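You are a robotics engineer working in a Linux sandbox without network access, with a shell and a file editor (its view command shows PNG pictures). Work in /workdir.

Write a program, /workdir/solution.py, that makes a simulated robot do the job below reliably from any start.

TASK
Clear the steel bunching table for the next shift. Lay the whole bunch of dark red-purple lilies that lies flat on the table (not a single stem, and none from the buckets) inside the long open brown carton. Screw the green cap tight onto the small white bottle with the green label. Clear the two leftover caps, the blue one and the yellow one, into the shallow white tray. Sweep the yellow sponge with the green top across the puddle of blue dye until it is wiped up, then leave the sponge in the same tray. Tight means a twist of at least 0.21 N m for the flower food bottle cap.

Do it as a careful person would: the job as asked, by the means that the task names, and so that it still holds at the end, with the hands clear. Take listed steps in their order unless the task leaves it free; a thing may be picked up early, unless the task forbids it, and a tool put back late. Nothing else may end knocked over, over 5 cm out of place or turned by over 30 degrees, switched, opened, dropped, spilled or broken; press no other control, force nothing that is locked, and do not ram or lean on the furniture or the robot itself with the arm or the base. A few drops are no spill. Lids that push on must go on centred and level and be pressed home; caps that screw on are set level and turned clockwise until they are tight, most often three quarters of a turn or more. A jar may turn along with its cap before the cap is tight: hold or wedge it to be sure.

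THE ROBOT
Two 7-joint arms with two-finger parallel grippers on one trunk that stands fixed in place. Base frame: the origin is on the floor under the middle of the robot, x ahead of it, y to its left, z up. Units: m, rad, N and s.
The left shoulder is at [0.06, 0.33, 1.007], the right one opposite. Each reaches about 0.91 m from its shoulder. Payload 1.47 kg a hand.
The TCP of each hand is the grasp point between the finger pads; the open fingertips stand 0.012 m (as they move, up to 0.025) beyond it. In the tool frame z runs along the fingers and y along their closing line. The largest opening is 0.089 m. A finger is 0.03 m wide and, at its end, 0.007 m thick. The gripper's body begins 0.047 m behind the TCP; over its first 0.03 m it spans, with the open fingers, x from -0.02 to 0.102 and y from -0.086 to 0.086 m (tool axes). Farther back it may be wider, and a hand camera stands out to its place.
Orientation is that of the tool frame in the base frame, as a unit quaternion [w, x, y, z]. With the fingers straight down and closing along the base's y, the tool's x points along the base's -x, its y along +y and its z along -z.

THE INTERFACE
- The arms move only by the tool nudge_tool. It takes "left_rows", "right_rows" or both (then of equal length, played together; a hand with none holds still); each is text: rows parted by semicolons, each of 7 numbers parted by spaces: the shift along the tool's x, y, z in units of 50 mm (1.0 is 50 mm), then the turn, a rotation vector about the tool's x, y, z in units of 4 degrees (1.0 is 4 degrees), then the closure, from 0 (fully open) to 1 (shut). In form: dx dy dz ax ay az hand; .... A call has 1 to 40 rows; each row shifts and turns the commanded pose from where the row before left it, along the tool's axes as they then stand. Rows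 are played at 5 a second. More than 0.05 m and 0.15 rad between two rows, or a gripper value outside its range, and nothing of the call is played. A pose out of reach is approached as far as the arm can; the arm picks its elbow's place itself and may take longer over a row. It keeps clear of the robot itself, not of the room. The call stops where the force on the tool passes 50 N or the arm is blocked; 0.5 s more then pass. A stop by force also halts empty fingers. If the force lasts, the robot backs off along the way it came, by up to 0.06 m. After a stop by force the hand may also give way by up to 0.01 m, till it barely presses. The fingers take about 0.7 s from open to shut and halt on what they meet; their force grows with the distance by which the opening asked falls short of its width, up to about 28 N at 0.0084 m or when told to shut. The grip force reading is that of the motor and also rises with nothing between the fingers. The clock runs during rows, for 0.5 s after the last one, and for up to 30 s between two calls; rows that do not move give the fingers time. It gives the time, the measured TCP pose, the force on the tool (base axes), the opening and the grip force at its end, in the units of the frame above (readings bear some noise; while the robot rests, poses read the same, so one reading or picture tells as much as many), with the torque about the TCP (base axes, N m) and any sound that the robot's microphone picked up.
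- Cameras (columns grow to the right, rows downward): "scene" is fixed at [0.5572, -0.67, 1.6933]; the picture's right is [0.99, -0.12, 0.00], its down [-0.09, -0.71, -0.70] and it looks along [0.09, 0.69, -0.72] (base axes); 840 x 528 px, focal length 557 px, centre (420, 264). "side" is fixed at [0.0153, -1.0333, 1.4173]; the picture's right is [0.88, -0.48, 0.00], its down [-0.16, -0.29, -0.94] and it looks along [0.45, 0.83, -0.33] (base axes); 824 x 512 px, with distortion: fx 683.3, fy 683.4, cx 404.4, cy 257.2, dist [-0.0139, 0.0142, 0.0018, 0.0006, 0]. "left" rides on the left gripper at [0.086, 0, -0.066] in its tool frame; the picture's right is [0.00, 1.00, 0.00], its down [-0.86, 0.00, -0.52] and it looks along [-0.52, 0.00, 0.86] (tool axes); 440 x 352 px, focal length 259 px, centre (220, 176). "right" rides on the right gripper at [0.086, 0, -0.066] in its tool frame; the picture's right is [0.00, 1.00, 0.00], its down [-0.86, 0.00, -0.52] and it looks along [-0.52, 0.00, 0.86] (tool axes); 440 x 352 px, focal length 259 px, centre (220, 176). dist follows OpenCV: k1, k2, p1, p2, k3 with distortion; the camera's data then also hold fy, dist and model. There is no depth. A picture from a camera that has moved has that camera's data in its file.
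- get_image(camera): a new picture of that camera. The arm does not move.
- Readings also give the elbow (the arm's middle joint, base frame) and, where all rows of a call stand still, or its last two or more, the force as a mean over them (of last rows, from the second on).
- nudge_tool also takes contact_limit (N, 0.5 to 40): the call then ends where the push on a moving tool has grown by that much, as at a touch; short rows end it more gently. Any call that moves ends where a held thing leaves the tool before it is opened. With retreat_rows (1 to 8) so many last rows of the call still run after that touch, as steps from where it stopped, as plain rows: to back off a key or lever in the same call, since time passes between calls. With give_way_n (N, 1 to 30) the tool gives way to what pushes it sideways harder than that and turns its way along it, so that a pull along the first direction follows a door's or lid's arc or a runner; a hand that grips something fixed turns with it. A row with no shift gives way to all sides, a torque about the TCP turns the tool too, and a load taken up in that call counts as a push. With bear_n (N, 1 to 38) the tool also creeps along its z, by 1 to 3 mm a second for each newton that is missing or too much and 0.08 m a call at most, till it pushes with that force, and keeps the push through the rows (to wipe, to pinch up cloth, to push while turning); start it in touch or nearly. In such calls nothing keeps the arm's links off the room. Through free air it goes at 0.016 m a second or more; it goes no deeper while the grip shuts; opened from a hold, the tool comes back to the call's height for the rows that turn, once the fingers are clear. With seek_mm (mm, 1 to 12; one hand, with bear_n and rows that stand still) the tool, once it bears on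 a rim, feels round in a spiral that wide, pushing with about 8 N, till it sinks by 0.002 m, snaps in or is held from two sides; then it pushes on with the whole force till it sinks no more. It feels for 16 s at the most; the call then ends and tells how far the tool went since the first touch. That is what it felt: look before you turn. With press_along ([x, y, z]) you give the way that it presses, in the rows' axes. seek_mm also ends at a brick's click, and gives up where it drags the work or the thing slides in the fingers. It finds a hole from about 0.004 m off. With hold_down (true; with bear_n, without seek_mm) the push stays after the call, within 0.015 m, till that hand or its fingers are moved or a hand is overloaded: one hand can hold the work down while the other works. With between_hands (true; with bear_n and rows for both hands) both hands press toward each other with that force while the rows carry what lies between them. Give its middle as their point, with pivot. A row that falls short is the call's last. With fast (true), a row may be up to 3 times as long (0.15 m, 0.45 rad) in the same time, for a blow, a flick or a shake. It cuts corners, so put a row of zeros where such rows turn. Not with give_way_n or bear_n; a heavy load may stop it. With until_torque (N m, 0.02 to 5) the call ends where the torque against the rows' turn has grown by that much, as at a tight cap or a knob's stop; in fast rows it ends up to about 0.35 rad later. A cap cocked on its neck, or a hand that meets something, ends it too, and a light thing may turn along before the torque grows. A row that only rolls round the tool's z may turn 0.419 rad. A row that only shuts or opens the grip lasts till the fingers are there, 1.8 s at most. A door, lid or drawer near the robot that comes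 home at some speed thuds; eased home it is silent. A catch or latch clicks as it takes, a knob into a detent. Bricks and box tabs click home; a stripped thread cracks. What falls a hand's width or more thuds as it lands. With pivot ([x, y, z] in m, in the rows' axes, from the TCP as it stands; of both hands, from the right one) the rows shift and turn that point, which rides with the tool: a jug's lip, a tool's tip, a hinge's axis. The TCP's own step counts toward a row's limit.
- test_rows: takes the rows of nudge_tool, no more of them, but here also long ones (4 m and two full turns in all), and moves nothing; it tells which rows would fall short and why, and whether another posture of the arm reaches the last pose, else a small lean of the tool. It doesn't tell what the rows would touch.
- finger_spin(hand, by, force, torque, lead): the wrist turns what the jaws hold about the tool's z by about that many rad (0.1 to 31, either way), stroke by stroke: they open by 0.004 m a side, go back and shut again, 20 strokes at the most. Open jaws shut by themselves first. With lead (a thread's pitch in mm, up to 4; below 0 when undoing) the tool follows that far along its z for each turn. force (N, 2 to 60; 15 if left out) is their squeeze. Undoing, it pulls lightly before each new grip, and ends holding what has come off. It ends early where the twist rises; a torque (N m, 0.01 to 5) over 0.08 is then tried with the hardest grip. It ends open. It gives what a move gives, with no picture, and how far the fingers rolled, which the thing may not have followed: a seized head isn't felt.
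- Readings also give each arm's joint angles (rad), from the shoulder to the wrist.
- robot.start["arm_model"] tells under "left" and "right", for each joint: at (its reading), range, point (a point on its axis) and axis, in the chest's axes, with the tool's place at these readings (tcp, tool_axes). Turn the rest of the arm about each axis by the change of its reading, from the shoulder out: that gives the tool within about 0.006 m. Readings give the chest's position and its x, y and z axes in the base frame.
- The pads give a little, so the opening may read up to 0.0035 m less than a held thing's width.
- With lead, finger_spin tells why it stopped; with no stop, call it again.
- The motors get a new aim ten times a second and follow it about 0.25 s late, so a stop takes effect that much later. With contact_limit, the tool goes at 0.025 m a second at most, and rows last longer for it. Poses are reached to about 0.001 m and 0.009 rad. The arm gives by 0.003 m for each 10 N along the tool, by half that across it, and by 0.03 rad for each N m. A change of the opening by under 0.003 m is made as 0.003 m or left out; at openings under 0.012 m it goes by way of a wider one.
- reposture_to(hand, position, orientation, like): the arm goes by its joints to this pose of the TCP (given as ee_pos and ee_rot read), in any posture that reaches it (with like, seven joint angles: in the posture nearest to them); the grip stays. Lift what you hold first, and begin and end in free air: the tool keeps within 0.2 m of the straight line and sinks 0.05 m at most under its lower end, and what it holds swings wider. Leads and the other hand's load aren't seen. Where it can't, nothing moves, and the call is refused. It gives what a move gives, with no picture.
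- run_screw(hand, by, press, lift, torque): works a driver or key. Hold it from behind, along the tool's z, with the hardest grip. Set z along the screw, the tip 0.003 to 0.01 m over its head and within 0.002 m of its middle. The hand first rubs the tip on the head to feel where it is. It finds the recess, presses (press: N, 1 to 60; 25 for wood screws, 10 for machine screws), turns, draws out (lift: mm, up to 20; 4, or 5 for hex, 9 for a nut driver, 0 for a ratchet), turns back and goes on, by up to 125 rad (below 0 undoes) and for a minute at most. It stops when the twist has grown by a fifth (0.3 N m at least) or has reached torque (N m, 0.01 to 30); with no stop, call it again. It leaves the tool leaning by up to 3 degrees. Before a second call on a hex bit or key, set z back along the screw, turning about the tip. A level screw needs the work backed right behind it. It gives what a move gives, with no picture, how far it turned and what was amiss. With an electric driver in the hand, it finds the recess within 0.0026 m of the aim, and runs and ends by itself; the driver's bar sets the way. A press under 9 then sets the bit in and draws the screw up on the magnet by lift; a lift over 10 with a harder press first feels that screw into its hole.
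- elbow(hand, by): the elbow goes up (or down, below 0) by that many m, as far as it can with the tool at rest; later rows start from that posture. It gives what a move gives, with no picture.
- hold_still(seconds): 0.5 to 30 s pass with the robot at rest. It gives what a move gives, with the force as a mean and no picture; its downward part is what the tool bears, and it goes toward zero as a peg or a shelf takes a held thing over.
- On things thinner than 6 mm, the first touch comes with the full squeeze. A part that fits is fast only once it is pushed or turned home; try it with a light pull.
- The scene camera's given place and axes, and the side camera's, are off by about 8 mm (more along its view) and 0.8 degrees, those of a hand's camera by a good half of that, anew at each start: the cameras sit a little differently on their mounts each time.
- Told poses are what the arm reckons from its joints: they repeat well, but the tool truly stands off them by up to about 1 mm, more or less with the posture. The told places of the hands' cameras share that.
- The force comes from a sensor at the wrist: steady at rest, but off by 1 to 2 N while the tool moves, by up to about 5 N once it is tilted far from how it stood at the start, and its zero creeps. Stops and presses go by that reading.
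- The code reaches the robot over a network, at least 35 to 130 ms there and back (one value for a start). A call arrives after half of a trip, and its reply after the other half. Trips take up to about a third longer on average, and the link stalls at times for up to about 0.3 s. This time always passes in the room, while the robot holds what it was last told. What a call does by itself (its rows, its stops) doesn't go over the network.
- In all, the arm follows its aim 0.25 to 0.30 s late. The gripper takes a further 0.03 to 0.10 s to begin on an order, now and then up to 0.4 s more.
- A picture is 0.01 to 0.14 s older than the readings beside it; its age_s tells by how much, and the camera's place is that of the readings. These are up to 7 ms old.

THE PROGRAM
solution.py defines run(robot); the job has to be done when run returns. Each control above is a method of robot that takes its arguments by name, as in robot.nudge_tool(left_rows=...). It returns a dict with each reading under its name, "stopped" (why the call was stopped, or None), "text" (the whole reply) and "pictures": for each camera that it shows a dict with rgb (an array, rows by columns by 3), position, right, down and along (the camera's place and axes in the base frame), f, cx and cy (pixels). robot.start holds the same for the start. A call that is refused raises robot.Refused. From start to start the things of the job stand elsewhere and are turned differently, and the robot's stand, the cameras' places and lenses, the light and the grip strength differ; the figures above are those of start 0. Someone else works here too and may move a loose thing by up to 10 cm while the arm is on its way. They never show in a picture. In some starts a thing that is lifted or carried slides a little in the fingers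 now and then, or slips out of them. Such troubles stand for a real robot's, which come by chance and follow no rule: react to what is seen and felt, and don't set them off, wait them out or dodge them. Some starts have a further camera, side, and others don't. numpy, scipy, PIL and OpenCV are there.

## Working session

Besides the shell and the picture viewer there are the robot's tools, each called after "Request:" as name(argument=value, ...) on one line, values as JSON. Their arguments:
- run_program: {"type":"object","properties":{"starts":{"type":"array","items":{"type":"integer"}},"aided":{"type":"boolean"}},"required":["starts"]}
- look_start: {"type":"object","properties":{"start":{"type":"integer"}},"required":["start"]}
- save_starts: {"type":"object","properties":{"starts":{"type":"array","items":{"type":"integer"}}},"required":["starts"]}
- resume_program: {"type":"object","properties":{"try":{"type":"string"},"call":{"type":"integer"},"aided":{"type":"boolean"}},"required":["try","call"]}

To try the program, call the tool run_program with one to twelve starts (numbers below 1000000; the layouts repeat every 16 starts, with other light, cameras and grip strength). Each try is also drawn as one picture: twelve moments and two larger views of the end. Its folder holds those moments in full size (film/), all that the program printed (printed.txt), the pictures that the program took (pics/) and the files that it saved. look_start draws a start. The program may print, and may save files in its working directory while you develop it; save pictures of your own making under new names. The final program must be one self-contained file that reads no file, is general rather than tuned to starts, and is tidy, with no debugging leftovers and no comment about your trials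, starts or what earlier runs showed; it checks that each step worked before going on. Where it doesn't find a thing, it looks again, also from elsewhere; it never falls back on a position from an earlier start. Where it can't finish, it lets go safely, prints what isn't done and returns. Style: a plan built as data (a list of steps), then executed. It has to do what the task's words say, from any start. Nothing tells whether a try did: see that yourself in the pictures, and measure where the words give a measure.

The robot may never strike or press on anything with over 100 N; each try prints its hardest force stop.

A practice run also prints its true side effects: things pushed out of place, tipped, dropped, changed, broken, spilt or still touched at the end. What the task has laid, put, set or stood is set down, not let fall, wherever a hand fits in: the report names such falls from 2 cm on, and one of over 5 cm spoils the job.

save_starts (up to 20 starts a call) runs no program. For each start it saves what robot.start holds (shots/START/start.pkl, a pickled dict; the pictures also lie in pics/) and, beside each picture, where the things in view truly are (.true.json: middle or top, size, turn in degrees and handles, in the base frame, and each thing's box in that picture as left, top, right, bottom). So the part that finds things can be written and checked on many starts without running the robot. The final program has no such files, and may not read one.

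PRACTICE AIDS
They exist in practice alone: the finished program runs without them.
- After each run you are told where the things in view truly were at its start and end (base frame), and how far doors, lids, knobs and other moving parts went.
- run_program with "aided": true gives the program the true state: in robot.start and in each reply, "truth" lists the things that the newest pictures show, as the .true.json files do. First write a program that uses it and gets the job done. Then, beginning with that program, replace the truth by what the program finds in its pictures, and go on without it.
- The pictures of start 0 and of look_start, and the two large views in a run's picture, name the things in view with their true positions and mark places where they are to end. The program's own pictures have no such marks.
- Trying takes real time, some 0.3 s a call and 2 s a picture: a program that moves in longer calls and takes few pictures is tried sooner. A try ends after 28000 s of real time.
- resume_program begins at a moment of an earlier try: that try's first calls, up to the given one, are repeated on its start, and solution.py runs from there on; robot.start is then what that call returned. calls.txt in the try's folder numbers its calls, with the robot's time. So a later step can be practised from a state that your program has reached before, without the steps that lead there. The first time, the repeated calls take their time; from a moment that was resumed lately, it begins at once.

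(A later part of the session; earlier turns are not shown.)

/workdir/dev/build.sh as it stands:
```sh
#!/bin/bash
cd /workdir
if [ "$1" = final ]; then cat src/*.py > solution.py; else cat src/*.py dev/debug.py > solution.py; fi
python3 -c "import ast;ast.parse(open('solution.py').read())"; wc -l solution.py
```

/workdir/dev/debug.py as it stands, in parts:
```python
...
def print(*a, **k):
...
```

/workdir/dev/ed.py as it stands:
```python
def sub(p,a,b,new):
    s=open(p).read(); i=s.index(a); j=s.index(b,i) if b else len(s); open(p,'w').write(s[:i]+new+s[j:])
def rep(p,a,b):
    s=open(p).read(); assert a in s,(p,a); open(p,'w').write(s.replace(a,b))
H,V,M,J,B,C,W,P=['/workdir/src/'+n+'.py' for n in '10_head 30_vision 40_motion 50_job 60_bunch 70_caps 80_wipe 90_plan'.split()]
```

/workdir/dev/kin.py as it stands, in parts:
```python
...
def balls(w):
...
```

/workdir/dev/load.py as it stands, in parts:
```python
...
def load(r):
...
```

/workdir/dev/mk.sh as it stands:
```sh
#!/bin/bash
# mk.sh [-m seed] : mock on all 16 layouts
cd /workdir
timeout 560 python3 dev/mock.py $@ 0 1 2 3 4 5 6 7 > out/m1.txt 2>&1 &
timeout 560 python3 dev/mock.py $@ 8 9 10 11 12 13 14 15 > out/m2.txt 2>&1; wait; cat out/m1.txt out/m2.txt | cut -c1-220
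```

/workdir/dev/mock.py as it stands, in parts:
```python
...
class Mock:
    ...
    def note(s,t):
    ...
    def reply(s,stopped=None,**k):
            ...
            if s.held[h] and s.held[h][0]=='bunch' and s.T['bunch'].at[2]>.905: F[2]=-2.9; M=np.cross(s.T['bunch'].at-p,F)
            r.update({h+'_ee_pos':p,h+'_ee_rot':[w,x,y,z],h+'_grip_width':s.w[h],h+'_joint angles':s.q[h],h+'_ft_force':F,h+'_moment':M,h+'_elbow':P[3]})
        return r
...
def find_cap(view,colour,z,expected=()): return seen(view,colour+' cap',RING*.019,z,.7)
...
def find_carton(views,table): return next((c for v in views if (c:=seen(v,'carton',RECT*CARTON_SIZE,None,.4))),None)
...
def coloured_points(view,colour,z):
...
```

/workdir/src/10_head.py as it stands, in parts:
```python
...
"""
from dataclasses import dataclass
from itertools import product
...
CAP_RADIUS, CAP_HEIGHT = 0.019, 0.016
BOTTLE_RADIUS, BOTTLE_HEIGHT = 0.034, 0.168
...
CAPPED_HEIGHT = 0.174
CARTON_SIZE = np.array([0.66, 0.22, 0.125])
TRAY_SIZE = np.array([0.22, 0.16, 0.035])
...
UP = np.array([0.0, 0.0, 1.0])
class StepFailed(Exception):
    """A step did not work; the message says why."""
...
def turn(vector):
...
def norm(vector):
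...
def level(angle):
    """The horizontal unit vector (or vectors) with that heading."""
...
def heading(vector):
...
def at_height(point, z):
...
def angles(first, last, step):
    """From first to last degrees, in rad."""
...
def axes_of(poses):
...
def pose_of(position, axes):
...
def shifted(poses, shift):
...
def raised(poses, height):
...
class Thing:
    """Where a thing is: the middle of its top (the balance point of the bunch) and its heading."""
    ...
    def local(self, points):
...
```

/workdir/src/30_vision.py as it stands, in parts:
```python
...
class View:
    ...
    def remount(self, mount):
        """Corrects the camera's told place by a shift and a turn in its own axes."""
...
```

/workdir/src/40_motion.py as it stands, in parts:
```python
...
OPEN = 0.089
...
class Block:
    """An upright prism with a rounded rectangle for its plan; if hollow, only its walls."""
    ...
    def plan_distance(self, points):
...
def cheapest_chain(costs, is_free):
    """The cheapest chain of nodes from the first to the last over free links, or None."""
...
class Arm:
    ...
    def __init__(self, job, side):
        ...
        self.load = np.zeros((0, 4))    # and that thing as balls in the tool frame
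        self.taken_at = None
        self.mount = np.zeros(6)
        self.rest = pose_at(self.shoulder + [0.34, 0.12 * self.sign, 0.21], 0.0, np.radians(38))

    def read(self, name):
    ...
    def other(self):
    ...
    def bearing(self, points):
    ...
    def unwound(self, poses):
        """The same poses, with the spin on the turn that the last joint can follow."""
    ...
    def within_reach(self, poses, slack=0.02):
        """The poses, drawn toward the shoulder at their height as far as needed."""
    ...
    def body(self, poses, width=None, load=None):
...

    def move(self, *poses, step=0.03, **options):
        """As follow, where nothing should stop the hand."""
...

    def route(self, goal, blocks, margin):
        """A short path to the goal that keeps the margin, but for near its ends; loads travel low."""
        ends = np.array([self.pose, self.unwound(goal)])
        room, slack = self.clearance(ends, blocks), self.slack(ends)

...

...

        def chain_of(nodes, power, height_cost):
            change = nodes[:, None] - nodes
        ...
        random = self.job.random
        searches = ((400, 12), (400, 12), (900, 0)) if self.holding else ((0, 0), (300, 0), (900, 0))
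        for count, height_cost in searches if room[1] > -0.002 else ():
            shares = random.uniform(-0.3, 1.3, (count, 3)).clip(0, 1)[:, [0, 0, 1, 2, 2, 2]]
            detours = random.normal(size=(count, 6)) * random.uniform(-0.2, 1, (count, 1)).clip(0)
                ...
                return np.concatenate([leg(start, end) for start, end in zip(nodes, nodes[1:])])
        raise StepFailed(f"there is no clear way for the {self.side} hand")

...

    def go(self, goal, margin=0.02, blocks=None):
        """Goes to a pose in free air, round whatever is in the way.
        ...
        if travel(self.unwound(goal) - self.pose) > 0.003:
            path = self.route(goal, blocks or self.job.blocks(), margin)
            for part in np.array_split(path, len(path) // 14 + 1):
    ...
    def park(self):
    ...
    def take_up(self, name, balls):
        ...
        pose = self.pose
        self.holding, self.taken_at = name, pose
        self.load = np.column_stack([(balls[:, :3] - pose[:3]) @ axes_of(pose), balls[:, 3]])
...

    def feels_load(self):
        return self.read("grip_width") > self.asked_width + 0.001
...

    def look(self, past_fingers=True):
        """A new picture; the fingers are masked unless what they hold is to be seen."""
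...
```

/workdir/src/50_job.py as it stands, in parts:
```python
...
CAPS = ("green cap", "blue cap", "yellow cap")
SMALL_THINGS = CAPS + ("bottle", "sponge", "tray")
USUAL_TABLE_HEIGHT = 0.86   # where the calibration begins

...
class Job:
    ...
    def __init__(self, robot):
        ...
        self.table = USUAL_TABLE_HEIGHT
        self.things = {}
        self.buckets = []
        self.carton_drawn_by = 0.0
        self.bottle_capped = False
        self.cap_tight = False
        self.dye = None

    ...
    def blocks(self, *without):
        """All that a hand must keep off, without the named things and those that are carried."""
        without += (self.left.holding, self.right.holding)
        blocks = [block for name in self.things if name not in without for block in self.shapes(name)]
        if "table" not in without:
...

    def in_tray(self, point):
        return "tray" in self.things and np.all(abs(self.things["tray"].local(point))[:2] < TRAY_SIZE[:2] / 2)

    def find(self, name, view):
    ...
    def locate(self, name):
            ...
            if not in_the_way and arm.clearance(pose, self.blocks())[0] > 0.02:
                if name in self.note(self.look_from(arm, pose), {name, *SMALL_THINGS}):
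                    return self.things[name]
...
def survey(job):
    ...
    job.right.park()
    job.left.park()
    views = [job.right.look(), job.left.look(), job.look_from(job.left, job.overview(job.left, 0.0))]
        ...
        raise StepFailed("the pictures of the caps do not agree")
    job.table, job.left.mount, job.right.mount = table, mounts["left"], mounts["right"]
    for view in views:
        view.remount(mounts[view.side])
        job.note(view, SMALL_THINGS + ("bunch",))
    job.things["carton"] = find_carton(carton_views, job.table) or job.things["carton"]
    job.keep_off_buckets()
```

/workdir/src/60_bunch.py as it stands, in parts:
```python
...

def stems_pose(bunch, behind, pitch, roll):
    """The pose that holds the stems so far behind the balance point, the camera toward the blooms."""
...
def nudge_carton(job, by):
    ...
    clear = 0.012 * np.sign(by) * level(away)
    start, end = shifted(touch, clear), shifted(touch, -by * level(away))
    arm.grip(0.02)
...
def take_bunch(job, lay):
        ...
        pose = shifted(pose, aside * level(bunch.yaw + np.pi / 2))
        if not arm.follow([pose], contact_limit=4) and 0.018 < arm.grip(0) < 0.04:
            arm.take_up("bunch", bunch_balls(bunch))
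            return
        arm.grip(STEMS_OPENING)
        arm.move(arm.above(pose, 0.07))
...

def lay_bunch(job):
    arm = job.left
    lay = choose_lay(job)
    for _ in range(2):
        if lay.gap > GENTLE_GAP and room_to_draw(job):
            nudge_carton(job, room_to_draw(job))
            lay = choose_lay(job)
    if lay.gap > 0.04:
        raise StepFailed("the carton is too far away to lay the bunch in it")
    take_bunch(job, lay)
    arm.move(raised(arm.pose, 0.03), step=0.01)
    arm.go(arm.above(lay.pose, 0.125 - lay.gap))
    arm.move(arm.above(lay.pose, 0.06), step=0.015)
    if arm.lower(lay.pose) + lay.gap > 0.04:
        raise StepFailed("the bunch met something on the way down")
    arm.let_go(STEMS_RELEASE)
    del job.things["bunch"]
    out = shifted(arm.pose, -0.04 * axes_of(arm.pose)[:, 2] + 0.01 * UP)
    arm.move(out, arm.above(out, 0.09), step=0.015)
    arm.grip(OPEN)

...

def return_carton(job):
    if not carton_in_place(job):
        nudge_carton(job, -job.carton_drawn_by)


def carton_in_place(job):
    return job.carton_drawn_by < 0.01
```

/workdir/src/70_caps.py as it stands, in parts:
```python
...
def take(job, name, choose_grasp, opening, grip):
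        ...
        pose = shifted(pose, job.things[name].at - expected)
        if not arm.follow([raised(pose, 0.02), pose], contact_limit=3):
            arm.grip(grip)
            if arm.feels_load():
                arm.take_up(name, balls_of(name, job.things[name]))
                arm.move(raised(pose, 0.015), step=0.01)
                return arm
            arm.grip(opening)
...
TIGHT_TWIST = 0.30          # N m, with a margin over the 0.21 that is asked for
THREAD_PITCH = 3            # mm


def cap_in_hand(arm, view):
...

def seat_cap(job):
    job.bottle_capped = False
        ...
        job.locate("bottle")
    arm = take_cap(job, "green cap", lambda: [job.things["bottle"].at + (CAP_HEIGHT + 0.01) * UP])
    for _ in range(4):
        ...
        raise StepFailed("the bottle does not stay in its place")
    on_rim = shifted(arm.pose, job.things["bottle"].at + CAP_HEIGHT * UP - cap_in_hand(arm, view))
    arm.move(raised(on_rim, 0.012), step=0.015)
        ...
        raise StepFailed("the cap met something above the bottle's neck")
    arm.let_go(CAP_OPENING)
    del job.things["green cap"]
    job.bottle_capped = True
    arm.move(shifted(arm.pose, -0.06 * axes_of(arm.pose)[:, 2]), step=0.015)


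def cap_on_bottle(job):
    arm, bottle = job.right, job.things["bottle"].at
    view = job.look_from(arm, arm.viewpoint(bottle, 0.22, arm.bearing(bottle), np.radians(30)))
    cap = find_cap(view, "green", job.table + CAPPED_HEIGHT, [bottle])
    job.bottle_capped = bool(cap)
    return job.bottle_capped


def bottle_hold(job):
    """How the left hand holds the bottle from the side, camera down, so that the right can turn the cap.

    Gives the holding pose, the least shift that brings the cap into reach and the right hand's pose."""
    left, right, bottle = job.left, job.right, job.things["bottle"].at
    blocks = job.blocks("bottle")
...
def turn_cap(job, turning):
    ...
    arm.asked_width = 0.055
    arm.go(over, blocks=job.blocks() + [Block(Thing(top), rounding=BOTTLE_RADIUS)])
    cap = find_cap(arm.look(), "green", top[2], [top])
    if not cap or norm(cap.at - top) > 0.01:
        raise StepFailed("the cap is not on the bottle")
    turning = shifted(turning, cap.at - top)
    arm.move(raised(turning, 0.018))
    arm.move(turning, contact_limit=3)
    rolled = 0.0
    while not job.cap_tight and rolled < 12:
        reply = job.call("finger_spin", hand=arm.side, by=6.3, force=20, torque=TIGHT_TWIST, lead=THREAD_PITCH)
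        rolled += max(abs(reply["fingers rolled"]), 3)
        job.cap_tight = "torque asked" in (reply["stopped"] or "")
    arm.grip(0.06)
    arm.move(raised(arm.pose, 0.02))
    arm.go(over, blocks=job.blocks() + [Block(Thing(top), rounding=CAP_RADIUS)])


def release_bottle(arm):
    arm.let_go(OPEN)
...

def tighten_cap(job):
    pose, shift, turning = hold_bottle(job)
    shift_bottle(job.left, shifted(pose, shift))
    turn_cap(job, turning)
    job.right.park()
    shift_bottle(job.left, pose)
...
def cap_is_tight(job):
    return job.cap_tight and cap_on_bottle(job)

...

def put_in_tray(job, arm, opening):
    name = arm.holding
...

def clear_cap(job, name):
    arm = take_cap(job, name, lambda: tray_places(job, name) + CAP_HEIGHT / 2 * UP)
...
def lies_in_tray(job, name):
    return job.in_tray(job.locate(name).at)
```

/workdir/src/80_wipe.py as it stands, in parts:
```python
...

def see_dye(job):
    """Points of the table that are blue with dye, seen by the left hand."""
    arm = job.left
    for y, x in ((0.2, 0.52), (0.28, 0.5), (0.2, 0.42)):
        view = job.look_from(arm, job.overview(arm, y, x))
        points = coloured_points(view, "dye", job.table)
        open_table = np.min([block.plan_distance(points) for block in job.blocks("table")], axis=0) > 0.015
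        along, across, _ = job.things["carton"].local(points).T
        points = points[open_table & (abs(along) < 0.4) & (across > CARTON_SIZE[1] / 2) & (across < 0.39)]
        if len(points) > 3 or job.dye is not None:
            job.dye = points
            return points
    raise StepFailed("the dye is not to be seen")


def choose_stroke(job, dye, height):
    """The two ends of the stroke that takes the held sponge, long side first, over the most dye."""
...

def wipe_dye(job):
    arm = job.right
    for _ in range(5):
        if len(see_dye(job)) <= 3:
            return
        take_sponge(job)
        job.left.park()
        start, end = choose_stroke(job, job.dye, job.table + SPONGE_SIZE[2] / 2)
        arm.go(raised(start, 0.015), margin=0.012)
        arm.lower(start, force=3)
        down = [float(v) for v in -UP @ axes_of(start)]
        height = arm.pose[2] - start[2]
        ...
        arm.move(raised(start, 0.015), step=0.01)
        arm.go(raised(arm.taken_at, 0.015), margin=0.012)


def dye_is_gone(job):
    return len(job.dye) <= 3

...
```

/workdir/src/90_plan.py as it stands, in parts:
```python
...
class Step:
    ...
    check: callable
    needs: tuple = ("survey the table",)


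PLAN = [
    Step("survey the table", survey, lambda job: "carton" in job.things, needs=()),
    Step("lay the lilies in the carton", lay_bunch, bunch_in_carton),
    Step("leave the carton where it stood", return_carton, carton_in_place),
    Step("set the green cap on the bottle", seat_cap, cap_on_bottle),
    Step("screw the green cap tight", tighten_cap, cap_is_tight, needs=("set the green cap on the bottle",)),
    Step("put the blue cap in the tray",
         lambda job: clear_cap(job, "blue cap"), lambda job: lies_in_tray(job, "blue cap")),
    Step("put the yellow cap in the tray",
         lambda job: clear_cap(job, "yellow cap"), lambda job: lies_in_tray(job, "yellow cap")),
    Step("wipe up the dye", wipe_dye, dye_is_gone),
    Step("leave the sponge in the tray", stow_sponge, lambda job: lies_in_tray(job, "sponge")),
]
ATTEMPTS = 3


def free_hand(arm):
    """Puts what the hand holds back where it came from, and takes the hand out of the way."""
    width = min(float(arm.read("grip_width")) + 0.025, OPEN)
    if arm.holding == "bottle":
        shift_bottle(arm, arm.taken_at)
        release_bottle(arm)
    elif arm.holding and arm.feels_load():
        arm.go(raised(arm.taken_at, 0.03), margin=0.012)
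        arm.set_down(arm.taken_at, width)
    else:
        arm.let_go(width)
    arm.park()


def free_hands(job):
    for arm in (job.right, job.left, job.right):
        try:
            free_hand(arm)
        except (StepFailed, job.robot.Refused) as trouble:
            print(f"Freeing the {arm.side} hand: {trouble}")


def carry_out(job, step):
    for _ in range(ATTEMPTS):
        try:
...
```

```bash
cd /workdir && cp -r src bak/src_013 && cat > /tmp/e1.py <<'E'
exec(open('/workdir/dev/ed.py').read())
# ---- motion
rep(M,'''        self.taken_at = None
''','''        self.taken_at = None            # the pose in which it took the thing
        self.taken_from = None          # and where the thing lay then
''')
rep(M,'''["stopped"]
            if stopped:
''','''["stopped"]
            if self.holding:
                self.watch_load()
            if stopped:
''')
sub(M,'    def move(self, *poses','    def route(','''    def is_at(self, pose, within):
        return norm(self.pose[:3] - pose[:3]) < within

    def move(self, *poses, step=0.03, **options):
        """As follow, where nothing should stop the hand."""
        stopped = self.follow(poses, step, **options)
        if stopped or not self.is_at(poses[-1], 0.008):
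            raise StepFailed(f"the {self.side} hand did not get there: {stopped or 'it fell short'}")

''')
rep(M,'def route(self, goal, blocks, margin):','def route(self, goal, margin):')
rep(M,'''        ends = np.array([self.pose, self.unwound(goal)])
''','''        ends, blocks = np.array([self.pose, self.unwound(goal)]), self.job.blocks()
''')
rep(M,'''        searches = ((400, 12), (400, 12), (900, 0)) if self.holding else ((0, 0), (300, 0), (900, 0))
        for count, height_cost in searches if room[1] > -0.002 else ():
''','''        searches = [(400, 12, margin)] * 2 if self.holding else [(0, 0, margin), (300, 0, margin)]
        searches += [(900, 0, margin), (900, 0, margin / 2)]
        for count, height_cost, margin in searches if room[1] > -0.002 else ():
''')
rep(M,'def go(self, goal, margin=0.02, blocks=None):','def go(self, goal, margin=0.02):')
rep(M,'self.route(goal, blocks or self.job.blocks(), margin)','self.route(goal, margin)')
rep(M,'self.holding, self.taken_at = name, pose','self.holding, self.taken_at, self.taken_from = name, pose, self.job.things[name]')
sub(M,'    def feels_load(self):','    def look(self','''    def lifted(self, height):
        """The pose in which the load was taken, raised till all of it is that high over the table."""
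        centres, radii = self.body(self.taken_at)
        return raised(self.taken_at, self.job.table + height - np.min(centres[..., 2] - radii))

    def feels_load(self):
        return self.read("grip_width") > 0.01 and self.read("finger_force") > 1.8

    def watch_load(self):
        """Notes the place under the carried thing as its own, and makes sure that it is still held."""
        pose, name, thing = self.pose, self.holding, self.taken_from
        swing = axes_of(pose) @ axes_of(self.taken_at).T
        place = pose[:3] + swing @ (thing.at - self.taken_at[:3])
        self.job.things[name] = Thing(at_height(place, thing.at[2]), heading(swing @ level(thing.yaw)))
        if not self.feels_load():
            self.let_go(self.asked_width)
            raise StepFailed(f"the {name} slipped out")

    def let_go(self, width):
        self.holding, self.load = None, np.zeros((0, 4))
        self.grip(width)

    def lower(self, pose, force=2.5, beyond=0.006):
        """Goes down to where the load should touch, and feels for it; gives the height still left."""
        if not self.follow([raised(pose, 0.005)], contact_limit=force + 1.5):
            self.follow([raised(pose, -beyond)], step=0.0012, contact_limit=force)
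        return self.pose[2] - pose[2]

''')
# ---- job
rep(J,'''        self.cap_tight = False
''','''        self.cap_turned_by = 0.0
        self.cap_tight = False
''')
rep(J,'''without the named things and those that are carried."""
        without += (self.left.holding, self.right.holding)
''','''without the named things and those that are carried about."""
        without += tuple({self.left.holding, self.right.holding} - {"bottle"})
''')
rep(J,'''    def in_tray(self, point):
        return "tray" in self.things and np.all(abs(self.things["tray"].local(point))[:2] < TRAY_SIZE[:2] / 2)
''','''    def in_tray(self, points):
        return "tray" in self.things and np.all(abs(self.things["tray"].local(points))[..., :2] < TRAY_SIZE[:2] / 2)
''')
rep(J,'''if name in self.note(self.look_from(arm, pose), {name, *SMALL_THINGS}):''','''if name in self.note(self.look_from(arm, pose), LOOSE_THINGS if name == "bunch" else SMALL_THINGS):''')
rep(J,'''SMALL_THINGS = CAPS + ("bottle", "sponge", "tray")
''','''SMALL_THINGS = ("tray", "bottle", "sponge") + CAPS
LOOSE_THINGS = SMALL_THINGS + ("bunch",)
''')
sub(J,'''        view.remount(mounts[view.side])
''',None,'''        view.remount(mounts[view.side])
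    job.things = {"carton": find_carton(carton_views, job.table) or job.things["carton"]}
    job.keep_off_buckets()
    for name in LOOSE_THINGS:
        found = [thing for view in views if (thing := job.find(name, view))]
        if found:
            job.things[name] = min(found, key=lambda one: sum(norm(one.at - other.at) for other in found))
    for name in LOOSE_THINGS:
        if name not in job.things:
            job.locate(name)


def all_is_found(job):
    return job.left.mount.any() and all(name in job.things for name in LOOSE_THINGS)

''')
# ---- bunch
rep(B,'''def stems_pose(''','''def with_sag(balls, pose, behind):
    """Adds balls where the bunch would be if its weight turned it in the fingers."""
    sag = turn(-(0.06 + 1.6 * behind) * axes_of(pose)[:, 1])
    return np.vstack([balls, np.column_stack([pose[:3] + (balls[:, :3] - pose[:3]) @ sag.T, balls[:, 3]])])


def stems_pose(''')
rep(B,'''shifted(touch, -by * level(away))''','''shifted(touch, -by * level(away) + 0.2 * max(by, 0) * UP)''')
rep(B,'''        if not arm.follow([pose], contact_limit=4) and 0.018 < arm.grip(0) < 0.04:
            arm.take_up("bunch", bunch_balls(bunch))
''','''        arm.follow([pose], contact_limit=4)
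        if arm.is_at(pose, 0.005) and 0.018 < arm.grip(0) < 0.04:
            arm.take_up("bunch", with_sag(bunch_balls(bunch), pose, lay.behind))
''')
rep(B,'''def lay_bunch(job):''','''def lower_bunch(arm, lay):
    """Lowers the bunch; if its blooms have sagged and touch first, the stems swing down round them."""
    arm.move(arm.above(lay.pose, 0.12), arm.above(lay.pose, 0.07), contact_limit=5)
    height_left = arm.lower(lay.pose)
    if height_left > 0.008:
        axes = axes_of(arm.pose)
        to_blooms = axes @ arm.load[-1, :3]
        swing = turn(height_left * np.cross(to_blooms, UP) / norm(to_blooms) ** 2)
        arm.follow([arm.within_reach(pose_of(lay.pose[:3], swing @ axes), 0.004)], step=0.004, contact_limit=3)
    if arm.pose[2] - lay.pose[2] + lay.gap > 0.04:
        arm.move(arm.above(lay.pose, 0.12))
        raise StepFailed("the bunch met something on the way down")


def lay_bunch(job):''')
sub(B,'''    arm.move(raised(arm.pose, 0.03), step=0.01)''','''    out = shifted(''','''    arm.move(arm.lifted(0.035), step=0.01)
    lift = arm.pose[2] - arm.taken_at[2]
    arm.go(arm.above(lay.pose, 0.1 + lift - lay.gap), margin=0.03)
    lower_bunch(arm, lay)
    arm.let_go(max(STEMS_RELEASE, arm.read("grip_width") + 0.01))
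''')
sub(B,'''def return_carton(job):''',None,'''def return_carton(job):
    for _ in range(2):
        if job.carton_drawn_by > 0.01:
            nudge_carton(job, -job.carton_drawn_by)


def carton_in_place(job):
    return abs(job.carton_drawn_by) < 0.045

''')
# ---- caps
rep(C,'''        if not arm.follow([raised(pose, 0.02), pose], contact_limit=3):
''','''        arm.follow([raised(pose, 0.02), pose], contact_limit=3)
        if arm.is_at(pose, 0.005):
''')
rep(C,'arm.move(raised(pose, 0.015), step=0.01)\n                return arm','arm.move(arm.lifted(0.015), step=0.01)\n                return arm')
rep(C,'''THREAD_PITCH = 3            # mm
''','''THREAD_PITCH = 3            # mm
LEAST_TURN = 2.0            # rad; a cap that jams sooner sits askew
''')
sub(C,'def seat_cap(job):','    arm = take_cap(job, "green cap"','''def feel_for_seat(arm, on_rim):
    """Lowers the cap at and round the aim till it sinks over the neck."""
    arm.move(raised(on_rim, 0.012), step=0.015)
    rings = [radius * level(on_rim[3] + angles(0, 330, step)) for radius, step in ((0.0016, 60), (0.0032, 45))]
    for pose in shifted(on_rim, np.vstack([np.zeros(3), *rings])):
        if arm.lower(pose, force=2, beyond=0.011) < -0.005:
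            return
        arm.move(raised(pose, 0.005))
    arm.move(raised(on_rim, 0.025))
    raise StepFailed("the cap does not sink over the bottle's neck")


def seat_cap(job):
    job.bottle_capped, job.cap_turned_by, job.cap_tight = False, 0.0, False
''')
sub(C,'''    on_rim = shifted(arm.pose, job.things["bottle"]''','''    arm.let_go(CAP_OPENING)''','''    feel_for_seat(arm, shifted(arm.pose, job.things["bottle"].at + CAP_HEIGHT * UP - cap_in_hand(arm, view)))
''')
sub(C,'def cap_on_bottle(job):','def bottle_hold','''def cap_on_bottle(job):
    """Whether the right camera finds the cap on the bottle; it stays where it sees that."""
    arm, bottle = job.right, job.things["bottle"].at
    for distance, tilt in ((0.22, 30), (0.19, 42), (0.3, 36)):
        view = job.look_from(arm, arm.viewpoint(bottle, distance, arm.bearing(bottle), np.radians(tilt)))
        job.bottle_capped = bool(find_cap(view, "green", job.table + CAPPED_HEIGHT, [bottle]))
        if job.bottle_capped:
            job.note(view, ["bottle"])
            break
    return job.bottle_capped


''')
rep(C,'''            job.bottle_capped = True
            job.locate("bottle")
            continue
        job.note(right.look(), ["bottle"])
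''','''            raise StepFailed("the cap is not on the bottle")
''')
rep(C,'arm.go(over, blocks=job.blocks() + [Block(Thing(top), rounding=BOTTLE_RADIUS)])','arm.go(over, margin=0.03)')
sub(C,'''    rolled = 0.0
''','''def release_bottle''','''    for _ in range(2):
        reply = job.call("finger_spin", hand=arm.side, by=6.3, force=20, torque=TIGHT_TWIST, lead=THREAD_PITCH)
        job.cap_turned_by += abs(reply["fingers rolled"])
        if "torque asked" in (reply["stopped"] or ""):
            job.cap_tight = job.cap_turned_by > LEAST_TURN
            if job.cap_tight:
                break
            job.call("finger_spin", hand=arm.side, by=-job.cap_turned_by - 1, force=20, lead=-THREAD_PITCH)
            job.cap_turned_by = 0.0
            arm.grip(0.055)
            arm.move(turning, contact_limit=3)
    arm.grip(0.06)
    arm.move(raised(arm.pose, 0.02))
    arm.go(over)


''')
sub(C,'def tighten_cap(job):','    shift_bottle(job.left, shifted','''def tighten_cap(job):
    if not job.bottle_capped:
        seat_cap(job)
    pose, shift, turning = hold_bottle(job)
''')
rep(C,'return job.cap_tight and cap_on_bottle(job)','return cap_on_bottle(job) and job.cap_tight')
sub(C,'def put_in_tray(','def clear_cap(','''def bring_over_tray(job, arm, opening):
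    """Carries the held thing to over its place in the tray; gives the pose that sets it down there."""
    poses = carried(arm, arm.pose, arm.load_middle(), tray_places(job, arm.holding), angles(-90, 90, 10))
    pose = best_of(poses, arm.ease(poses, job.blocks("table"), opening), f"the tray has no room for the {arm.holding}")
    arm.go(arm.above(pose, TRAY_SIZE[2] + 0.008), margin=0.012)
    return pose


def put_in_tray(job, arm, opening):
    if arm.lower(bring_over_tray(job, arm, opening)) > 0.012:
        arm.move(arm.above(arm.pose, 0.04))
        raise StepFailed(f"the {arm.holding} met something on the way down")
    arm.let_go(opening)
    arm.move(arm.above(arm.pose, 0.06))


''')
rep(C,'''    return job.in_tray(job.locate(name).at)''','''    job.locate("tray")
    return job.in_tray(balls_of(name, job.locate(name))[:, :3])''')
# ---- wipe
sub(W,'def see_dye(job):','def choose_stroke','''def see_dye(job):
    """Points of the table that are blue with dye; the left hand looks from a second place if there are none."""
    arm = job.left
    for y, x in ((0.2, 0.52), (0.08, 0.5)):
        view = job.look_from(arm, job.overview(arm, y, x))
        job.note(view)
        points = coloured_points(view, "dye", job.table)
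        open_table = np.min([block.plan_distance(points) for block in job.blocks("table")], axis=0) > 0.015
        along, across, _ = job.things["carton"].local(points).T
        points = points[open_table & (abs(along) < 0.4) & (across > CARTON_SIZE[1] / 2) & (across < 0.39)]
        if len(points) > 3:
            return points
    return points[:0]


''')
sub(W,'def wipe_dye(job):','        job.left.park()','''def wipe_dye(job):
    """Wipes to and fro, and looks with the sponge out of the way, till no dye is left."""
    arm = job.right
    if job.dye is None:
        puddle = see_dye(job)
        if not len(puddle):
            raise StepFailed("the dye is not to be seen")
        job.dye = puddle
    take_sponge(job)
    for _ in range(3):
''')
rep(W,'''        arm.go(raised(arm.taken_at, 0.015), margin=0.012)
''','''        bring_over_tray(job, arm, SPONGE_OPENING)
        job.dye = see_dye(job)
        if dye_is_gone(job):
            break
''')
rep(W,'return len(job.dye) <= 3','return job.dye is not None and not len(job.dye)')
# ---- plan
sub(P,'''    needs: tuple''',None,'''

PLAN = [
    Step("survey the table", survey, all_is_found),
    Step("lay the lilies in the carton", lay_bunch, bunch_in_carton),
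    Step("leave the carton where it stood", return_carton, carton_in_place),
    Step("set the green cap on the bottle", seat_cap, cap_on_bottle),
    Step("screw the green cap tight", tighten_cap, cap_is_tight),
    Step("put the blue cap in the tray",
         lambda job: clear_cap(job, "blue cap"), lambda job: lies_in_tray(job, "blue cap")),
    Step("put the yellow cap in the tray",
         lambda job: clear_cap(job, "yellow cap"), lambda job: lies_in_tray(job, "yellow cap")),
    Step("wipe up the dye", wipe_dye, dye_is_gone),
    Step("leave the sponge in the tray", stow_sponge, lambda job: lies_in_tray(job, "sponge")),
]
ATTEMPTS = 4


def free_hand(arm):
    """Sets down what the hand holds, where it came from if it can, and takes the hand out of the way."""
    if arm.holding == "bottle":
        shift_bottle(arm, arm.taken_at)
        release_bottle(arm)
    if arm.holding:
        with suppress(StepFailed):
            arm.go(arm.lifted(0.03))
    if arm.holding:
        arm.lower(raised(arm.pose, arm.taken_at[2] - arm.pose[2]))
    if arm.feels_load():
        arm.let_go(min(arm.read("grip_width") + 0.025, OPEN))
        arm.move(arm.above(arm.pose, 0.06))
    arm.park()


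def free_hands(job):
    for arm in (job.right, job.left, job.right):
        try:
            free_hand(arm)
        except (StepFailed, job.robot.Refused) as trouble:
            print(f"Freeing the {arm.side} hand: {trouble}")


def attempt(job, goal, work):
    try:
        return work(job)
    except (StepFailed, job.robot.Refused) as trouble:
        print(f"To {goal}: {trouble}")
        free_hands(job)
        return False


def carry_out(job, step):
    for _ in range(ATTEMPTS):
        attempt(job, step.goal, step.action)
        if attempt(job, step.goal, step.check):
            return True
        print(f"To {step.goal}: not done yet")
    return False


def run(robot):
    job, steps = Job(robot), list(PLAN)
    while steps and carry_out(job, steps[0]):
        steps.pop(0)
    free_hands(job)
    print("Not done: " + "; ".join(step.goal for step in steps) if steps else "All done.")
''')
rep(H,'from dataclasses','from contextlib import suppress\nfrom dataclasses')
rep('/workdir/dev/mock.py',"h+'_grip_width':s.w[h],","h+'_grip_width':s.w[h],h+'_finger_force':15*bool(s.held[h]),")
E
python3 /tmp/e1.py && dev/build.sh && dev/mk.sh
```

```text
1695 solution.py
== 0/None calls 182 pics 56 elb 28 rep 0 t 256 cpu 3 dye 256 high [] 
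    #49 PRINT To survey the table: not done yet 
    #93 PRINT To survey the table: not done yet 
    #137 PRINT To survey the table: not done yet 
    #181 PRINT To survey the table: not done yet 
    #182 PRINT Not done: survey the table; lay the lilies in the carton; leave the carton where it stood; set the green cap on the bottle; screw the green cap tight; put the blue cap in the tray; put the yellow cap in th
== 1/None calls 185 pics 56 elb 31 rep 0 t 258 cpu 3 dye 256 high [] 
    #53 PRINT To survey the table: not done yet 
    #96 PRINT To survey the table: not done yet 
    #140 PRINT To survey the table: not done yet 
    #184 PRINT To survey the table: not done yet 
    #185 PRINT Not done: survey the table; lay the lilies in the carton; leave the carton where it stood; set the green cap on the bottle; screw the green cap tight; put the blue cap in the tray; put the yellow cap in th
== 2/None calls 174 pics 56 elb 20 rep 0 t 251 cpu 3 dye 256 high [] 
    #45 PRINT To survey the table: not done yet 
    #88 PRINT To survey the table: not done yet 
    #130 PRINT To survey the table: not done yet 
    #173 PRINT To survey the table: not done yet 
    #174 PRINT Not done: survey the table; lay the lilies in the carton; leave the carton where it stood; set the green cap on the bottle; screw the green cap tight; put the blue cap in the tray; put the yellow cap in th
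== 3/None calls 187 pics 56 elb 33 rep 0 t 260 cpu 3 dye 256 high [] 
    #54 PRINT To survey the table: not done yet 
    #97 PRINT To survey the table: not done yet 
    #142 PRINT To survey the table: not done yet 
    #186 PRINT To survey the table: not done yet 
    #187 PRINT Not done: survey the table; lay the lilies in the carton; leave the carton where it stood; set the green cap on the bottle; screw the green cap tight; put the blue cap in the tray; put the yellow cap in th
== 4/None calls 174 pics 56 elb 20 rep 0 t 251 cpu 3 dye 256 high [] 
    #46 PRINT To survey the table: not done yet 
    #88 PRINT To survey the table: not done yet 
    #130 PRINT To survey the table: not done yet 
    #173 PRINT To survey the table: not done yet 
    #174 PRINT Not done: survey the table; lay the lilies in the carton; leave the carton where it stood; set the green cap on the bottle; screw the green cap tight; put the blue cap in the tray; put the yellow cap in th
== 5/None calls 188 pics 56 elb 34 rep 0 t 260 cpu 3 dye 256 high [] 
    #52 PRINT To survey the table: not done yet 
    #97 PRINT To survey the table: not done yet 
    #142 PRINT To survey the table: not done yet 
    #187 PRINT To survey the table: not done yet 
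    #188 PRINT Not done: survey the table; lay the lilies in the carton; leave the carton where it stood; set the green cap on the bottle; screw the green cap tight; put the blue cap in the tray; put the yellow cap in th
== 6/None calls 175 pics 56 elb 21 rep 0 t 250 cpu 3 dye 256 high [] 
    #45 PRINT To survey the table: not done yet 
    #89 PRINT To survey the table: not done yet 
    #131 PRINT To survey the table: not done yet 
    #174 PRINT To survey the table: not done yet 
    #175 PRINT Not done: survey the table; lay the lilies in the carton; leave the carton where it stood; set the green cap on the bottle; screw the green cap tight; put the blue cap in the tray; put the yellow cap in th
== 7/None calls 176 pics 56 elb 22 rep 0 t 252 cpu 3 dye 256 high [] 
    #44 PRINT To survey the table: not done yet 
    #87 PRINT To survey the table: not done yet 
    #131 PRINT To survey the table: not done yet 
    #175 PRINT To survey the table: not done yet 
    #176 PRINT Not done: survey the table; lay the lilies in the carton; leave the carton where it stood; set the green cap on the bottle; screw the green cap tight; put the blue cap in the tray; put the yellow cap in th
== 8/None calls 181 pics 56 elb 27 rep 0 t 255 cpu 3 dye 256 high [] 
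    #47 PRINT To survey the table: not done yet 
    #90 PRINT To survey the table: not done yet 
    #135 PRINT To survey the table: not done yet 
    #180 PRINT To survey the table: not done yet 
    #181 PRINT Not done: survey the table; lay the lilies in the carton; leave the carton where it stood; set the green cap on the bottle; screw the green cap tight; put the blue cap in the tray; put the yellow cap in th
== 9/None calls 178 pics 56 elb 24 rep 0 t 252 cpu 3 dye 256 high [] 
    #47 PRINT To survey the table: not done yet 
    #92 PRINT To survey the table: not done yet 
    #134 PRINT To survey the table: not done yet 
    #177 PRINT To survey the table: not done yet 
    #178 PRINT Not done: survey the table; lay the lilies in the carton; leave the carton where it stood; set the green cap on the bottle; screw the green cap tight; put the blue cap in the tray; put the yellow cap in th
== 10/None calls 181 pics 56 elb 27 rep 0 t 256 cpu 3 dye 256 high [] 
    #48 PRINT To survey the table: not done yet 
    #92 PRINT To survey the table: not done yet 
    #136 PRINT To survey the table: not done yet 
    #180 PRINT To survey the table: not done yet 
    #181 PRINT Not done: survey the table; lay the lilies in the carton; leave the carton where it stood; set the green cap on the bottle; screw the green cap tight; put the blue cap in the tray; put the yellow cap in th
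== 11/None calls 179 pics 56 elb 25 rep 0 t 256 cpu 3 dye 256 high [] 
    #52 PRINT To survey the table: not done yet 
    #94 PRINT To survey the table: not done yet 
    #136 PRINT To survey the table: not done yet 
    #178 PRINT To survey the table: not done yet 
    #179 PRINT Not done: survey the table; lay the lilies in the carton; leave the carton where it stood; set the green cap on the bottle; screw the green cap tight; put the blue cap in the tray; put the yellow cap in th
== 12/None calls 184 pics 56 elb 30 rep 0 t 257 cpu 3 dye 256 high [] 
    #51 PRINT To survey the table: not done yet 
    #94 PRINT To survey the table: not done yet 
    #139 PRINT To survey the table: not done yet 
    #183 PRINT To survey the table: not done yet 
    #184 PRINT Not done: survey the table; lay the lilies in the carton; leave the carton where it stood; set the green cap on the bottle; screw the green cap tight; put the blue cap in the tray; put the yellow cap in th
== 13/None calls 181 pics 56 elb 27 rep 0 t 256 cpu 3 dye 256 high [] 
    #49 PRINT To survey the table: not done yet 
    #93 PRINT To survey the table: not done yet 
    #137 PRINT To survey the table: not done yet 
    #180 PRINT To survey the table: not done yet 
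    #181 PRINT Not done: survey the table; lay the lilies in the carton; leave the carton where it stood; set the green cap on the bottle; screw the green cap tight; put the blue cap in the tray; put the yellow cap in th
== 14/None calls 176 pics 56 elb 22 rep 0 t 251 cpu 3 dye 256 high [] 
    #46 PRINT To survey the table: not done yet 
    #89 PRINT To survey the table: not done yet 
    #132 PRINT To survey the table: not done yet 
    #175 PRINT To survey the table: not done yet 
    #176 PRINT Not done: survey the table; lay the lilies in the carton; leave the carton where it stood; set the green cap on the bottle; screw the green cap tight; put the blue cap in the tray; put the yellow cap in th
== 15/None calls 174 pics 56 elb 20 rep 0 t 251 cpu 3 dye 256 high [] 
    #47 PRINT To survey the table: not done yet 
    #89 PRINT To survey the table: not done yet 
    #131 PRINT To survey the table: not done yet 
    #173 PRINT To survey the table: not done yet 
    #174 PRINT Not done: survey the table; lay the lilies in the carton; leave the carton where it stood; set the green cap on the bottle; screw the green cap tight; put the blue cap in the tray; put the yellow cap in th
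```

```bash
cd /workdir && cat > /tmp/e2.py <<'E'
exec(open('/workdir/dev/ed.py').read())
rep(J,'return job.left.mount.any() and','return job.calibrated and')
rep(J,'''        self.things = {}
''','''        self.calibrated = False
        self.things = {}
''')
rep(J,'''mounts["left"], mounts["right"]
''','''mounts["left"], mounts["right"]
    job.calibrated = True
''')
rep('/workdir/dev/mk.sh','cut -c1-220','cut -c1-220 | head -${N:-45}')
E
python3 /tmp/e2.py && dev/build.sh && dev/mk.sh
```

```text
1697 solution.py
== 0/None calls 216 pics 41 elb 23 rep 0 t 345 cpu 8 dye 0 high [0.22, 0.19, 0.0, 0.19, 0.17, 0.05]
== 1/None calls 223 pics 41 elb 33 rep 1 t 353 cpu 6 dye 0 high [0.22, 0.19, 0.0, 0.06, 0.05, 0.05]
== 2/None calls 233 pics 43 elb 21 rep 0 t 370 cpu 9 dye 0 high [0.21, 0.19, 0.0, 0.17, 0.2, 0.06]
== 3/None calls 223 pics 41 elb 35 rep 0 t 347 cpu 6 dye 0 high [0.22, 0.19, 0.0, 0.08, 0.05, 0.06]
== 4/None calls 252 pics 43 elb 35 rep 0 t 397 cpu 9 dye 0 high [0.21, 0.19, 0.01, 0.1, 0.11, 0.05]
== 5/None calls 216 pics 41 elb 22 rep 0 t 345 cpu 7 dye 0 high [0.22, 0.19, 0.0, 0.05, 0.06, 0.05]
== 6/None calls 211 pics 41 elb 21 rep 0 t 344 cpu 9 dye 0 high [0.22, 0.19, 0.0, 0.18, 0.17, 0.05]
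== 7/None calls 215 pics 41 elb 23 rep 0 t 341 cpu 8 dye 0 high [0.16, 0.19, 0.0, 0.05, 0.06, 0.07]
== 8/None calls 219 pics 41 elb 22 rep 0 t 348 cpu 6 dye 0 high [0.22, 0.19, 0.01, 0.06, 0.05, 0.05]
== 9/None calls 216 pics 41 elb 23 rep 0 t 345 cpu 7 dye 0 high [0.22, 0.19, 0.0, 0.05, 0.06, 0.05]
== 10/None calls 219 pics 41 elb 26 rep 0 t 348 cpu 7 dye 0 high [0.22, 0.19, 0.0, 0.06, 0.06, 0.05]
== 11/None calls 242 pics 43 elb 28 rep 0 t 381 cpu 8 dye 0 high [0.25, 0.19, 0.01, 0.05, 0.07, 0.05] 
    #82 attempt>lay_bunch>lower_bunch>lower: HIT carton -0.001
== 12/None calls 215 pics 41 elb 23 rep 0 t 346 cpu 8 dye 0 high [0.22, 0.19, 0.0, 0.19, 0.08, 0.05]
== 13/None calls 221 pics 41 elb 27 rep 0 t 351 cpu 9 dye 0 high [0.22, 0.19, 0.0, 0.2, 0.16, 0.06]
== 14/None calls 218 pics 41 elb 24 rep 0 t 346 cpu 8 dye 0 high [0.22, 0.19, 0.0, 0.07, 0.09, 0.05]
== 15/None calls 230 pics 43 elb 17 rep 0 t 370 cpu 9 dye 0 high [0.21, 0.2, 0.01, 0.07, 0.08, 0.06]
```

```bash
cd /workdir && cat > /tmp/e3.py <<'E'
exec(open('/workdir/dev/ed.py').read())
sub(M,'        def chain_of(nodes, power, height_cost):','        raise StepFailed(f"there is no clear way','''        def chain_of(nodes, power):
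            change = nodes[:, None] - nodes
            height = (nodes[:, None, 2] + nodes[:, 2]) / 2 - ends[:, 2].min()
            costs = (norm(change[..., :3]) + 0.1 * norm(change[..., 3:]) + 0.01) ** power
            chain = cheapest_chain(costs * (1 + 12 * height if self.holding else 1),
                                   lambda a, b: free(leg(nodes[a], nodes[b])).all())
            return chain and nodes[chain]

        random = self.job.random
        searches = [(500, 0.03, margin), (700, 0.08, margin)] if self.holding else [(0, 0, margin), (300, 0.25, margin)]
        searches += [(900, 0.25, margin), (900, 0.25, margin / 2)]
        for count, rise, margin in searches if room[1] > -0.002 else ():
            shares = random.uniform(-0.3, 1.3, (count, 3)).clip(0, 1)[:, [0, 0, 1, 2, 2, 2]]
            detours = random.normal(size=(count, 6)) * random.uniform(-0.2, 1, (count, 1)).clip(0)
            nodes = ends[0] + shares * (ends[1] - ends[0]) + detours * [0.1, 0.1, 0, 0.5, 0.1, 0.1]
            nodes = self.within_reach(shifted(nodes, rise * random.uniform(0, 1, (count, 1)) ** 2 * UP), 0.01)
            nodes = np.vstack([ends[0], nodes, ends[1]])
            nodes = chain_of(nodes[np.r_[True, free(nodes)[1:-1], True]], 1.5)
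            if nodes is not None:
                nodes = chain_of(nodes, 1.0)
                return np.concatenate([leg(start, end) for start, end in zip(nodes, nodes[1:])])
''')
E
grep -q "rise, margin" src/40_motion.py || python3 /tmp/e3.py; dev/build.sh && dev/mk.sh
```

```text
1697 solution.py
== 0/None calls 223 pics 41 elb 27 rep 1 t 355 cpu 10 dye 0 high [0.18, 0.19, 0.0, 0.06, 0.06, 0.05]
== 1/None calls 220 pics 41 elb 31 rep 0 t 345 cpu 10 dye 0 high [0.17, 0.19, 0.0, 0.05, 0.07, 0.05]
== 2/None calls 237 pics 43 elb 24 rep 0 t 375 cpu 14 dye 0 high [0.18, 0.19, 0.0, 0.07, 0.07, 0.06]
== 3/None calls 220 pics 41 elb 32 rep 0 t 344 cpu 10 dye 0 high [0.18, 0.19, 0.0, 0.06, 0.07, 0.05]
== 4/None calls 251 pics 43 elb 33 rep 1 t 398 cpu 13 dye 0 high [0.18, 0.19, 0.01, 0.05, 0.06, 0.05]
== 5/None calls 217 pics 41 elb 24 rep 0 t 343 cpu 10 dye 0 high [0.18, 0.19, 0.0, 0.06, 0.07, 0.05]
== 6/None calls 222 pics 41 elb 30 rep 1 t 357 cpu 16 dye 0 high [0.17, 0.19, 0.0, 0.05, 0.08, 0.05]
== 7/None calls 232 pics 43 elb 23 rep 2 t 370 cpu 10 dye 0 high [0.17, 0.19, 0.0, 0.07, 0.05, 0.05] 
    #138 put_in_tray>bring_over_tray>go>move: SHORT left 0.007 q [ 1.   1.3 -1.6  0.4 -1.6 -1.   3. ] 
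    #138 PRINT To put the blue cap in the tray: the left hand did not get there: it fell short 
    #139 free_hands>free_hand>go>move: SHORT left 0.087 q [ 0.8  1.3 -1.6  0.  -1.7 -1.   3. ] 
    #140 attempt>free_hands>free_hand>lower: SHORT left 0.027 q [ 0.8  1.3 -1.7 -0.  -1.7 -1.   3. ] 
    #141 attempt>free_hands>free_hand>lower: SHORT left 0.006 q [ 0.8  1.4 -1.7 -0.  -1.7 -1.   3. ] 
    #142 attempt>free_hands>free_hand>let_go>grip: DROP blue cap 0.025 
    #144 free_hand>park>go>move: SHORT left 0.009 q [ 1.   1.2 -1.7  0.3 -1.6 -1.1  2.8] 
    #144 PRINT Freeing the left hand: the left hand did not get there: it fell short 
    #145 look_from>park>go>move: SHORT left 0.007 q [ 1.1  1.2 -1.7  0.6 -1.6 -1.1  2.6] 
    #145 PRINT To put the blue cap in the tray: the left hand did not get there: it fell short 
    #151 PRINT To put the blue cap in the tray: not done yet 
    #158 clear_cap>take_cap>take>move: HIT tray -0.005 
    #160 put_in_tray>bring_over_tray>go>move: HIT tray -0.003
== 8/None calls 214 pics 41 elb 19 rep 0 t 342 cpu 9 dye 0 high [0.18, 0.19, 0.01, 0.05, 0.07, 0.05]
== 9/None calls 214 pics 41 elb 22 rep 0 t 343 cpu 11 dye 0 high [0.18, 0.19, 0.0, 0.07, 0.06, 0.05]
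== 10/None calls 218 pics 41 elb 28 rep 0 t 345 cpu 11 dye 0 high [0.18, 0.19, 0.0, 0.07, 0.07, 0.05]
== 11/None calls 244 pics 43 elb 31 rep 0 t 383 cpu 9 dye 0 high [0.23, 0.19, 0.01, 0.05, 0.05, 0.05] 
    #82 attempt>lay_bunch>lower_bunch>lower: HIT carton -0.001
== 12/None calls 227 pics 41 elb 33 rep 2 t 361 cpu 9 dye 0 high [0.17, 0.19, 0.0, 0.05, 0.05, 0.06]
== 13/None calls 218 pics 41 elb 25 rep 0 t 345 cpu 11 dye 0 high [0.18, 0.19, 0.0, 0.06, 0.06, 0.05]
== 14/None calls 212 pics 41 elb 19 rep 0 t 337 cpu 10 dye 0 high [0.18, 0.19, 0.0, 0.05, 0.05, 0.05]
== 15/None calls 242 pics 43 elb 28 rep 0 t 379 cpu 10 dye 0 high [0.18, 0.19, 0.01, 0.05, 0.05, 0.05]
```

```bash
cd /workdir && N=70 dev/mk.sh -m 1 | cut -c1-200
```

```text
== 0/1 bunch[0.043 0.028] tray[0.024 0.036] blue cap[-0.032 -0.041] calls 222 pics 41 elb 30 rep 0 t 348 cpu 10 dye 0 high [0.18, 0.19, 0.0, 0.06, 0.06, 0.05]
== 1/1 green cap[-0.06   0.052] bottle[-0.002  0.069] blue cap[0.003 0.045] calls 232 pics 41 elb 34 rep 0 t 359 cpu 9 dye 0 high [0.18, 0.19, 0.01, 0.06, 0.05, 0.05]
== 2/1 tray[0.018 0.04 ] sponge[0.061 0.065] bunch[-0.02   0.046] calls 250 pics 44 elb 25 rep 0 t 406 cpu 13 dye 0 high [0.17, 0.2, 0.0, 0.06, 0.05, 0.07]
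== 3/1 bunch[0.044 0.007] bottle[-0.026  0.061] sponge[-0.017  0.053] calls 226 pics 41 elb 35 rep 0 t 350 cpu 12 dye 0 high [0.2, 0.19, 0.0, 0.05, 0.06, 0.05]
== 4/1 blue cap[-0.008  0.042] tray[0.009 0.064] sponge[-0.004 -0.046] calls 148 pics 31 elb 19 rep 0 t 220 cpu 5 dye 256 high [0.18, 0.19] 
    #118 PRINT To screw the green cap tight: there is no room to hold the bottle 
    #126 PRINT To screw the green cap tight: not done yet 
    #127 PRINT To screw the green cap tight: there is no room to hold the bottle 
    #134 PRINT To screw the green cap tight: not done yet 
    #135 PRINT To screw the green cap tight: there is no room to hold the bottle 
    #140 PRINT To screw the green cap tight: not done yet 
    #141 PRINT To screw the green cap tight: there is no room to hold the bottle 
    #146 PRINT To screw the green cap tight: not done yet 
    #148 PRINT Not done: screw the green cap tight; put the blue cap in the tray; put the yellow cap in the tray; wipe up the dye; leave the sponge in the tray
== 5/1 bottle[ 0.002 -0.061] tray[ 0.021 -0.046] yellow cap[-0.041  0.012] calls 264 pics 47 elb 35 rep 2 t 421 cpu 11 dye 0 high [0.18, 0.19, 0.0, 0.06, 0.07, 0.05] 
    #172 put_in_tray>bring_over_tray>go>move: SHORT right 0.019 q [ 3.   0.2 -2.8  2.6 -1.  -0.2  0.7] 
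    #172 PRINT To put the yellow cap in the tray: the right hand did not get there: it fell short 
    #187 PRINT To put the yellow cap in the tray: not done yet 
    #208 locate>look_from>go>move: SHORT right 0.006 q [ 2.9 -0.  -3.   1.5 -3.  -1.   3. ] 
    #208 PRINT To put the yellow cap in the tray: the right hand did not get there: it fell short 
    #211 PRINT To put the yellow cap in the tray: not done yet
== 6/1 blue cap[0.014 0.058] tray[ 0.012 -0.041] sponge[0.003 0.08 ] calls 223 pics 41 elb 33 rep 1 t 356 cpu 17 dye 0 high [0.17, 0.19, 0.0, 0.05, 0.08, 0.05]
== 7/1 bunch[0.052 0.039] yellow cap[-0.021  0.042] tray[ 0.011 -0.053] calls 211 pics 41 elb 17 rep 0 t 342 cpu 16 dye 0 high [0.2, 0.19, 0.0, 0.07, 0.07, 0.05]
== 8/1 yellow cap[-0.064 -0.043] bunch[-0.001  0.049] blue cap[-0.011  0.045] calls 221 pics 41 elb 23 rep 0 t 350 cpu 8 dye 0 high [0.18, 0.19, 0.01, 0.05, 0.05, 0.05]
== 9/1 tray[ 0.011 -0.048] sponge[ 0.025 -0.033] yellow cap[ 0.022 -0.048] calls 214 pics 41 elb 22 rep 0 t 346 cpu 11 dye 0 high [0.18, 0.19, 0.0, 0.05, 0.05, 0.06]
== 10/1 green cap[ 0.009 -0.043] sponge[ 0.018 -0.054] blue cap[0.027 0.091] calls 214 pics 41 elb 26 rep 0 t 342 cpu 12 dye 0 high [0.18, 0.19, 0.0, 0.06, 0.05, 0.05]
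== 11/1 blue cap[0.    0.047] bunch[0.044 0.029] sponge[ 0.057 -0.024] calls 245 pics 43 elb 33 rep 1 t 392 cpu 10 dye 0 high [0.23, 0.19, 0.01, 0.05, 0.07, 0.05] 
    #80 attempt>lay_bunch>lower_bunch>lower: HIT carton -0.001
== 12/1 bunch[-0.001  0.06 ] blue cap[-0.055 -0.059] yellow cap[ 0.013 -0.039] calls 220 pics 41 elb 29 rep 1 t 350 cpu 8 dye 0 high [0.17, 0.19, 0.0, 0.05, 0.05, 0.06]
== 13/1 blue cap[0.026 0.065] bunch[0.029 0.049] bottle[0.042 0.028] calls 231 pics 41 elb 32 rep 0 t 362 cpu 12 dye 0 high [0.19, 0.19, 0.01, 0.05, 0.06, 0.05]
== 14/1 green cap[0.02  0.042] yellow cap[-0.043 -0.018] bunch[0.045 0.073] calls 213 pics 41 elb 22 rep 0 t 336 cpu 12 dye 0 high [0.19, 0.19, 0.0, 0.07, 0.06, 0.05]
== 15/1 bottle[0.033 0.057] tray[ 0.006 -0.055] green cap[-0.044  0.049] calls 239 pics 43 elb 26 rep 0 t 378 cpu 7 dye 0 high [0.18, 0.19, 0.01, 0.07, 0.05, 0.05]
```

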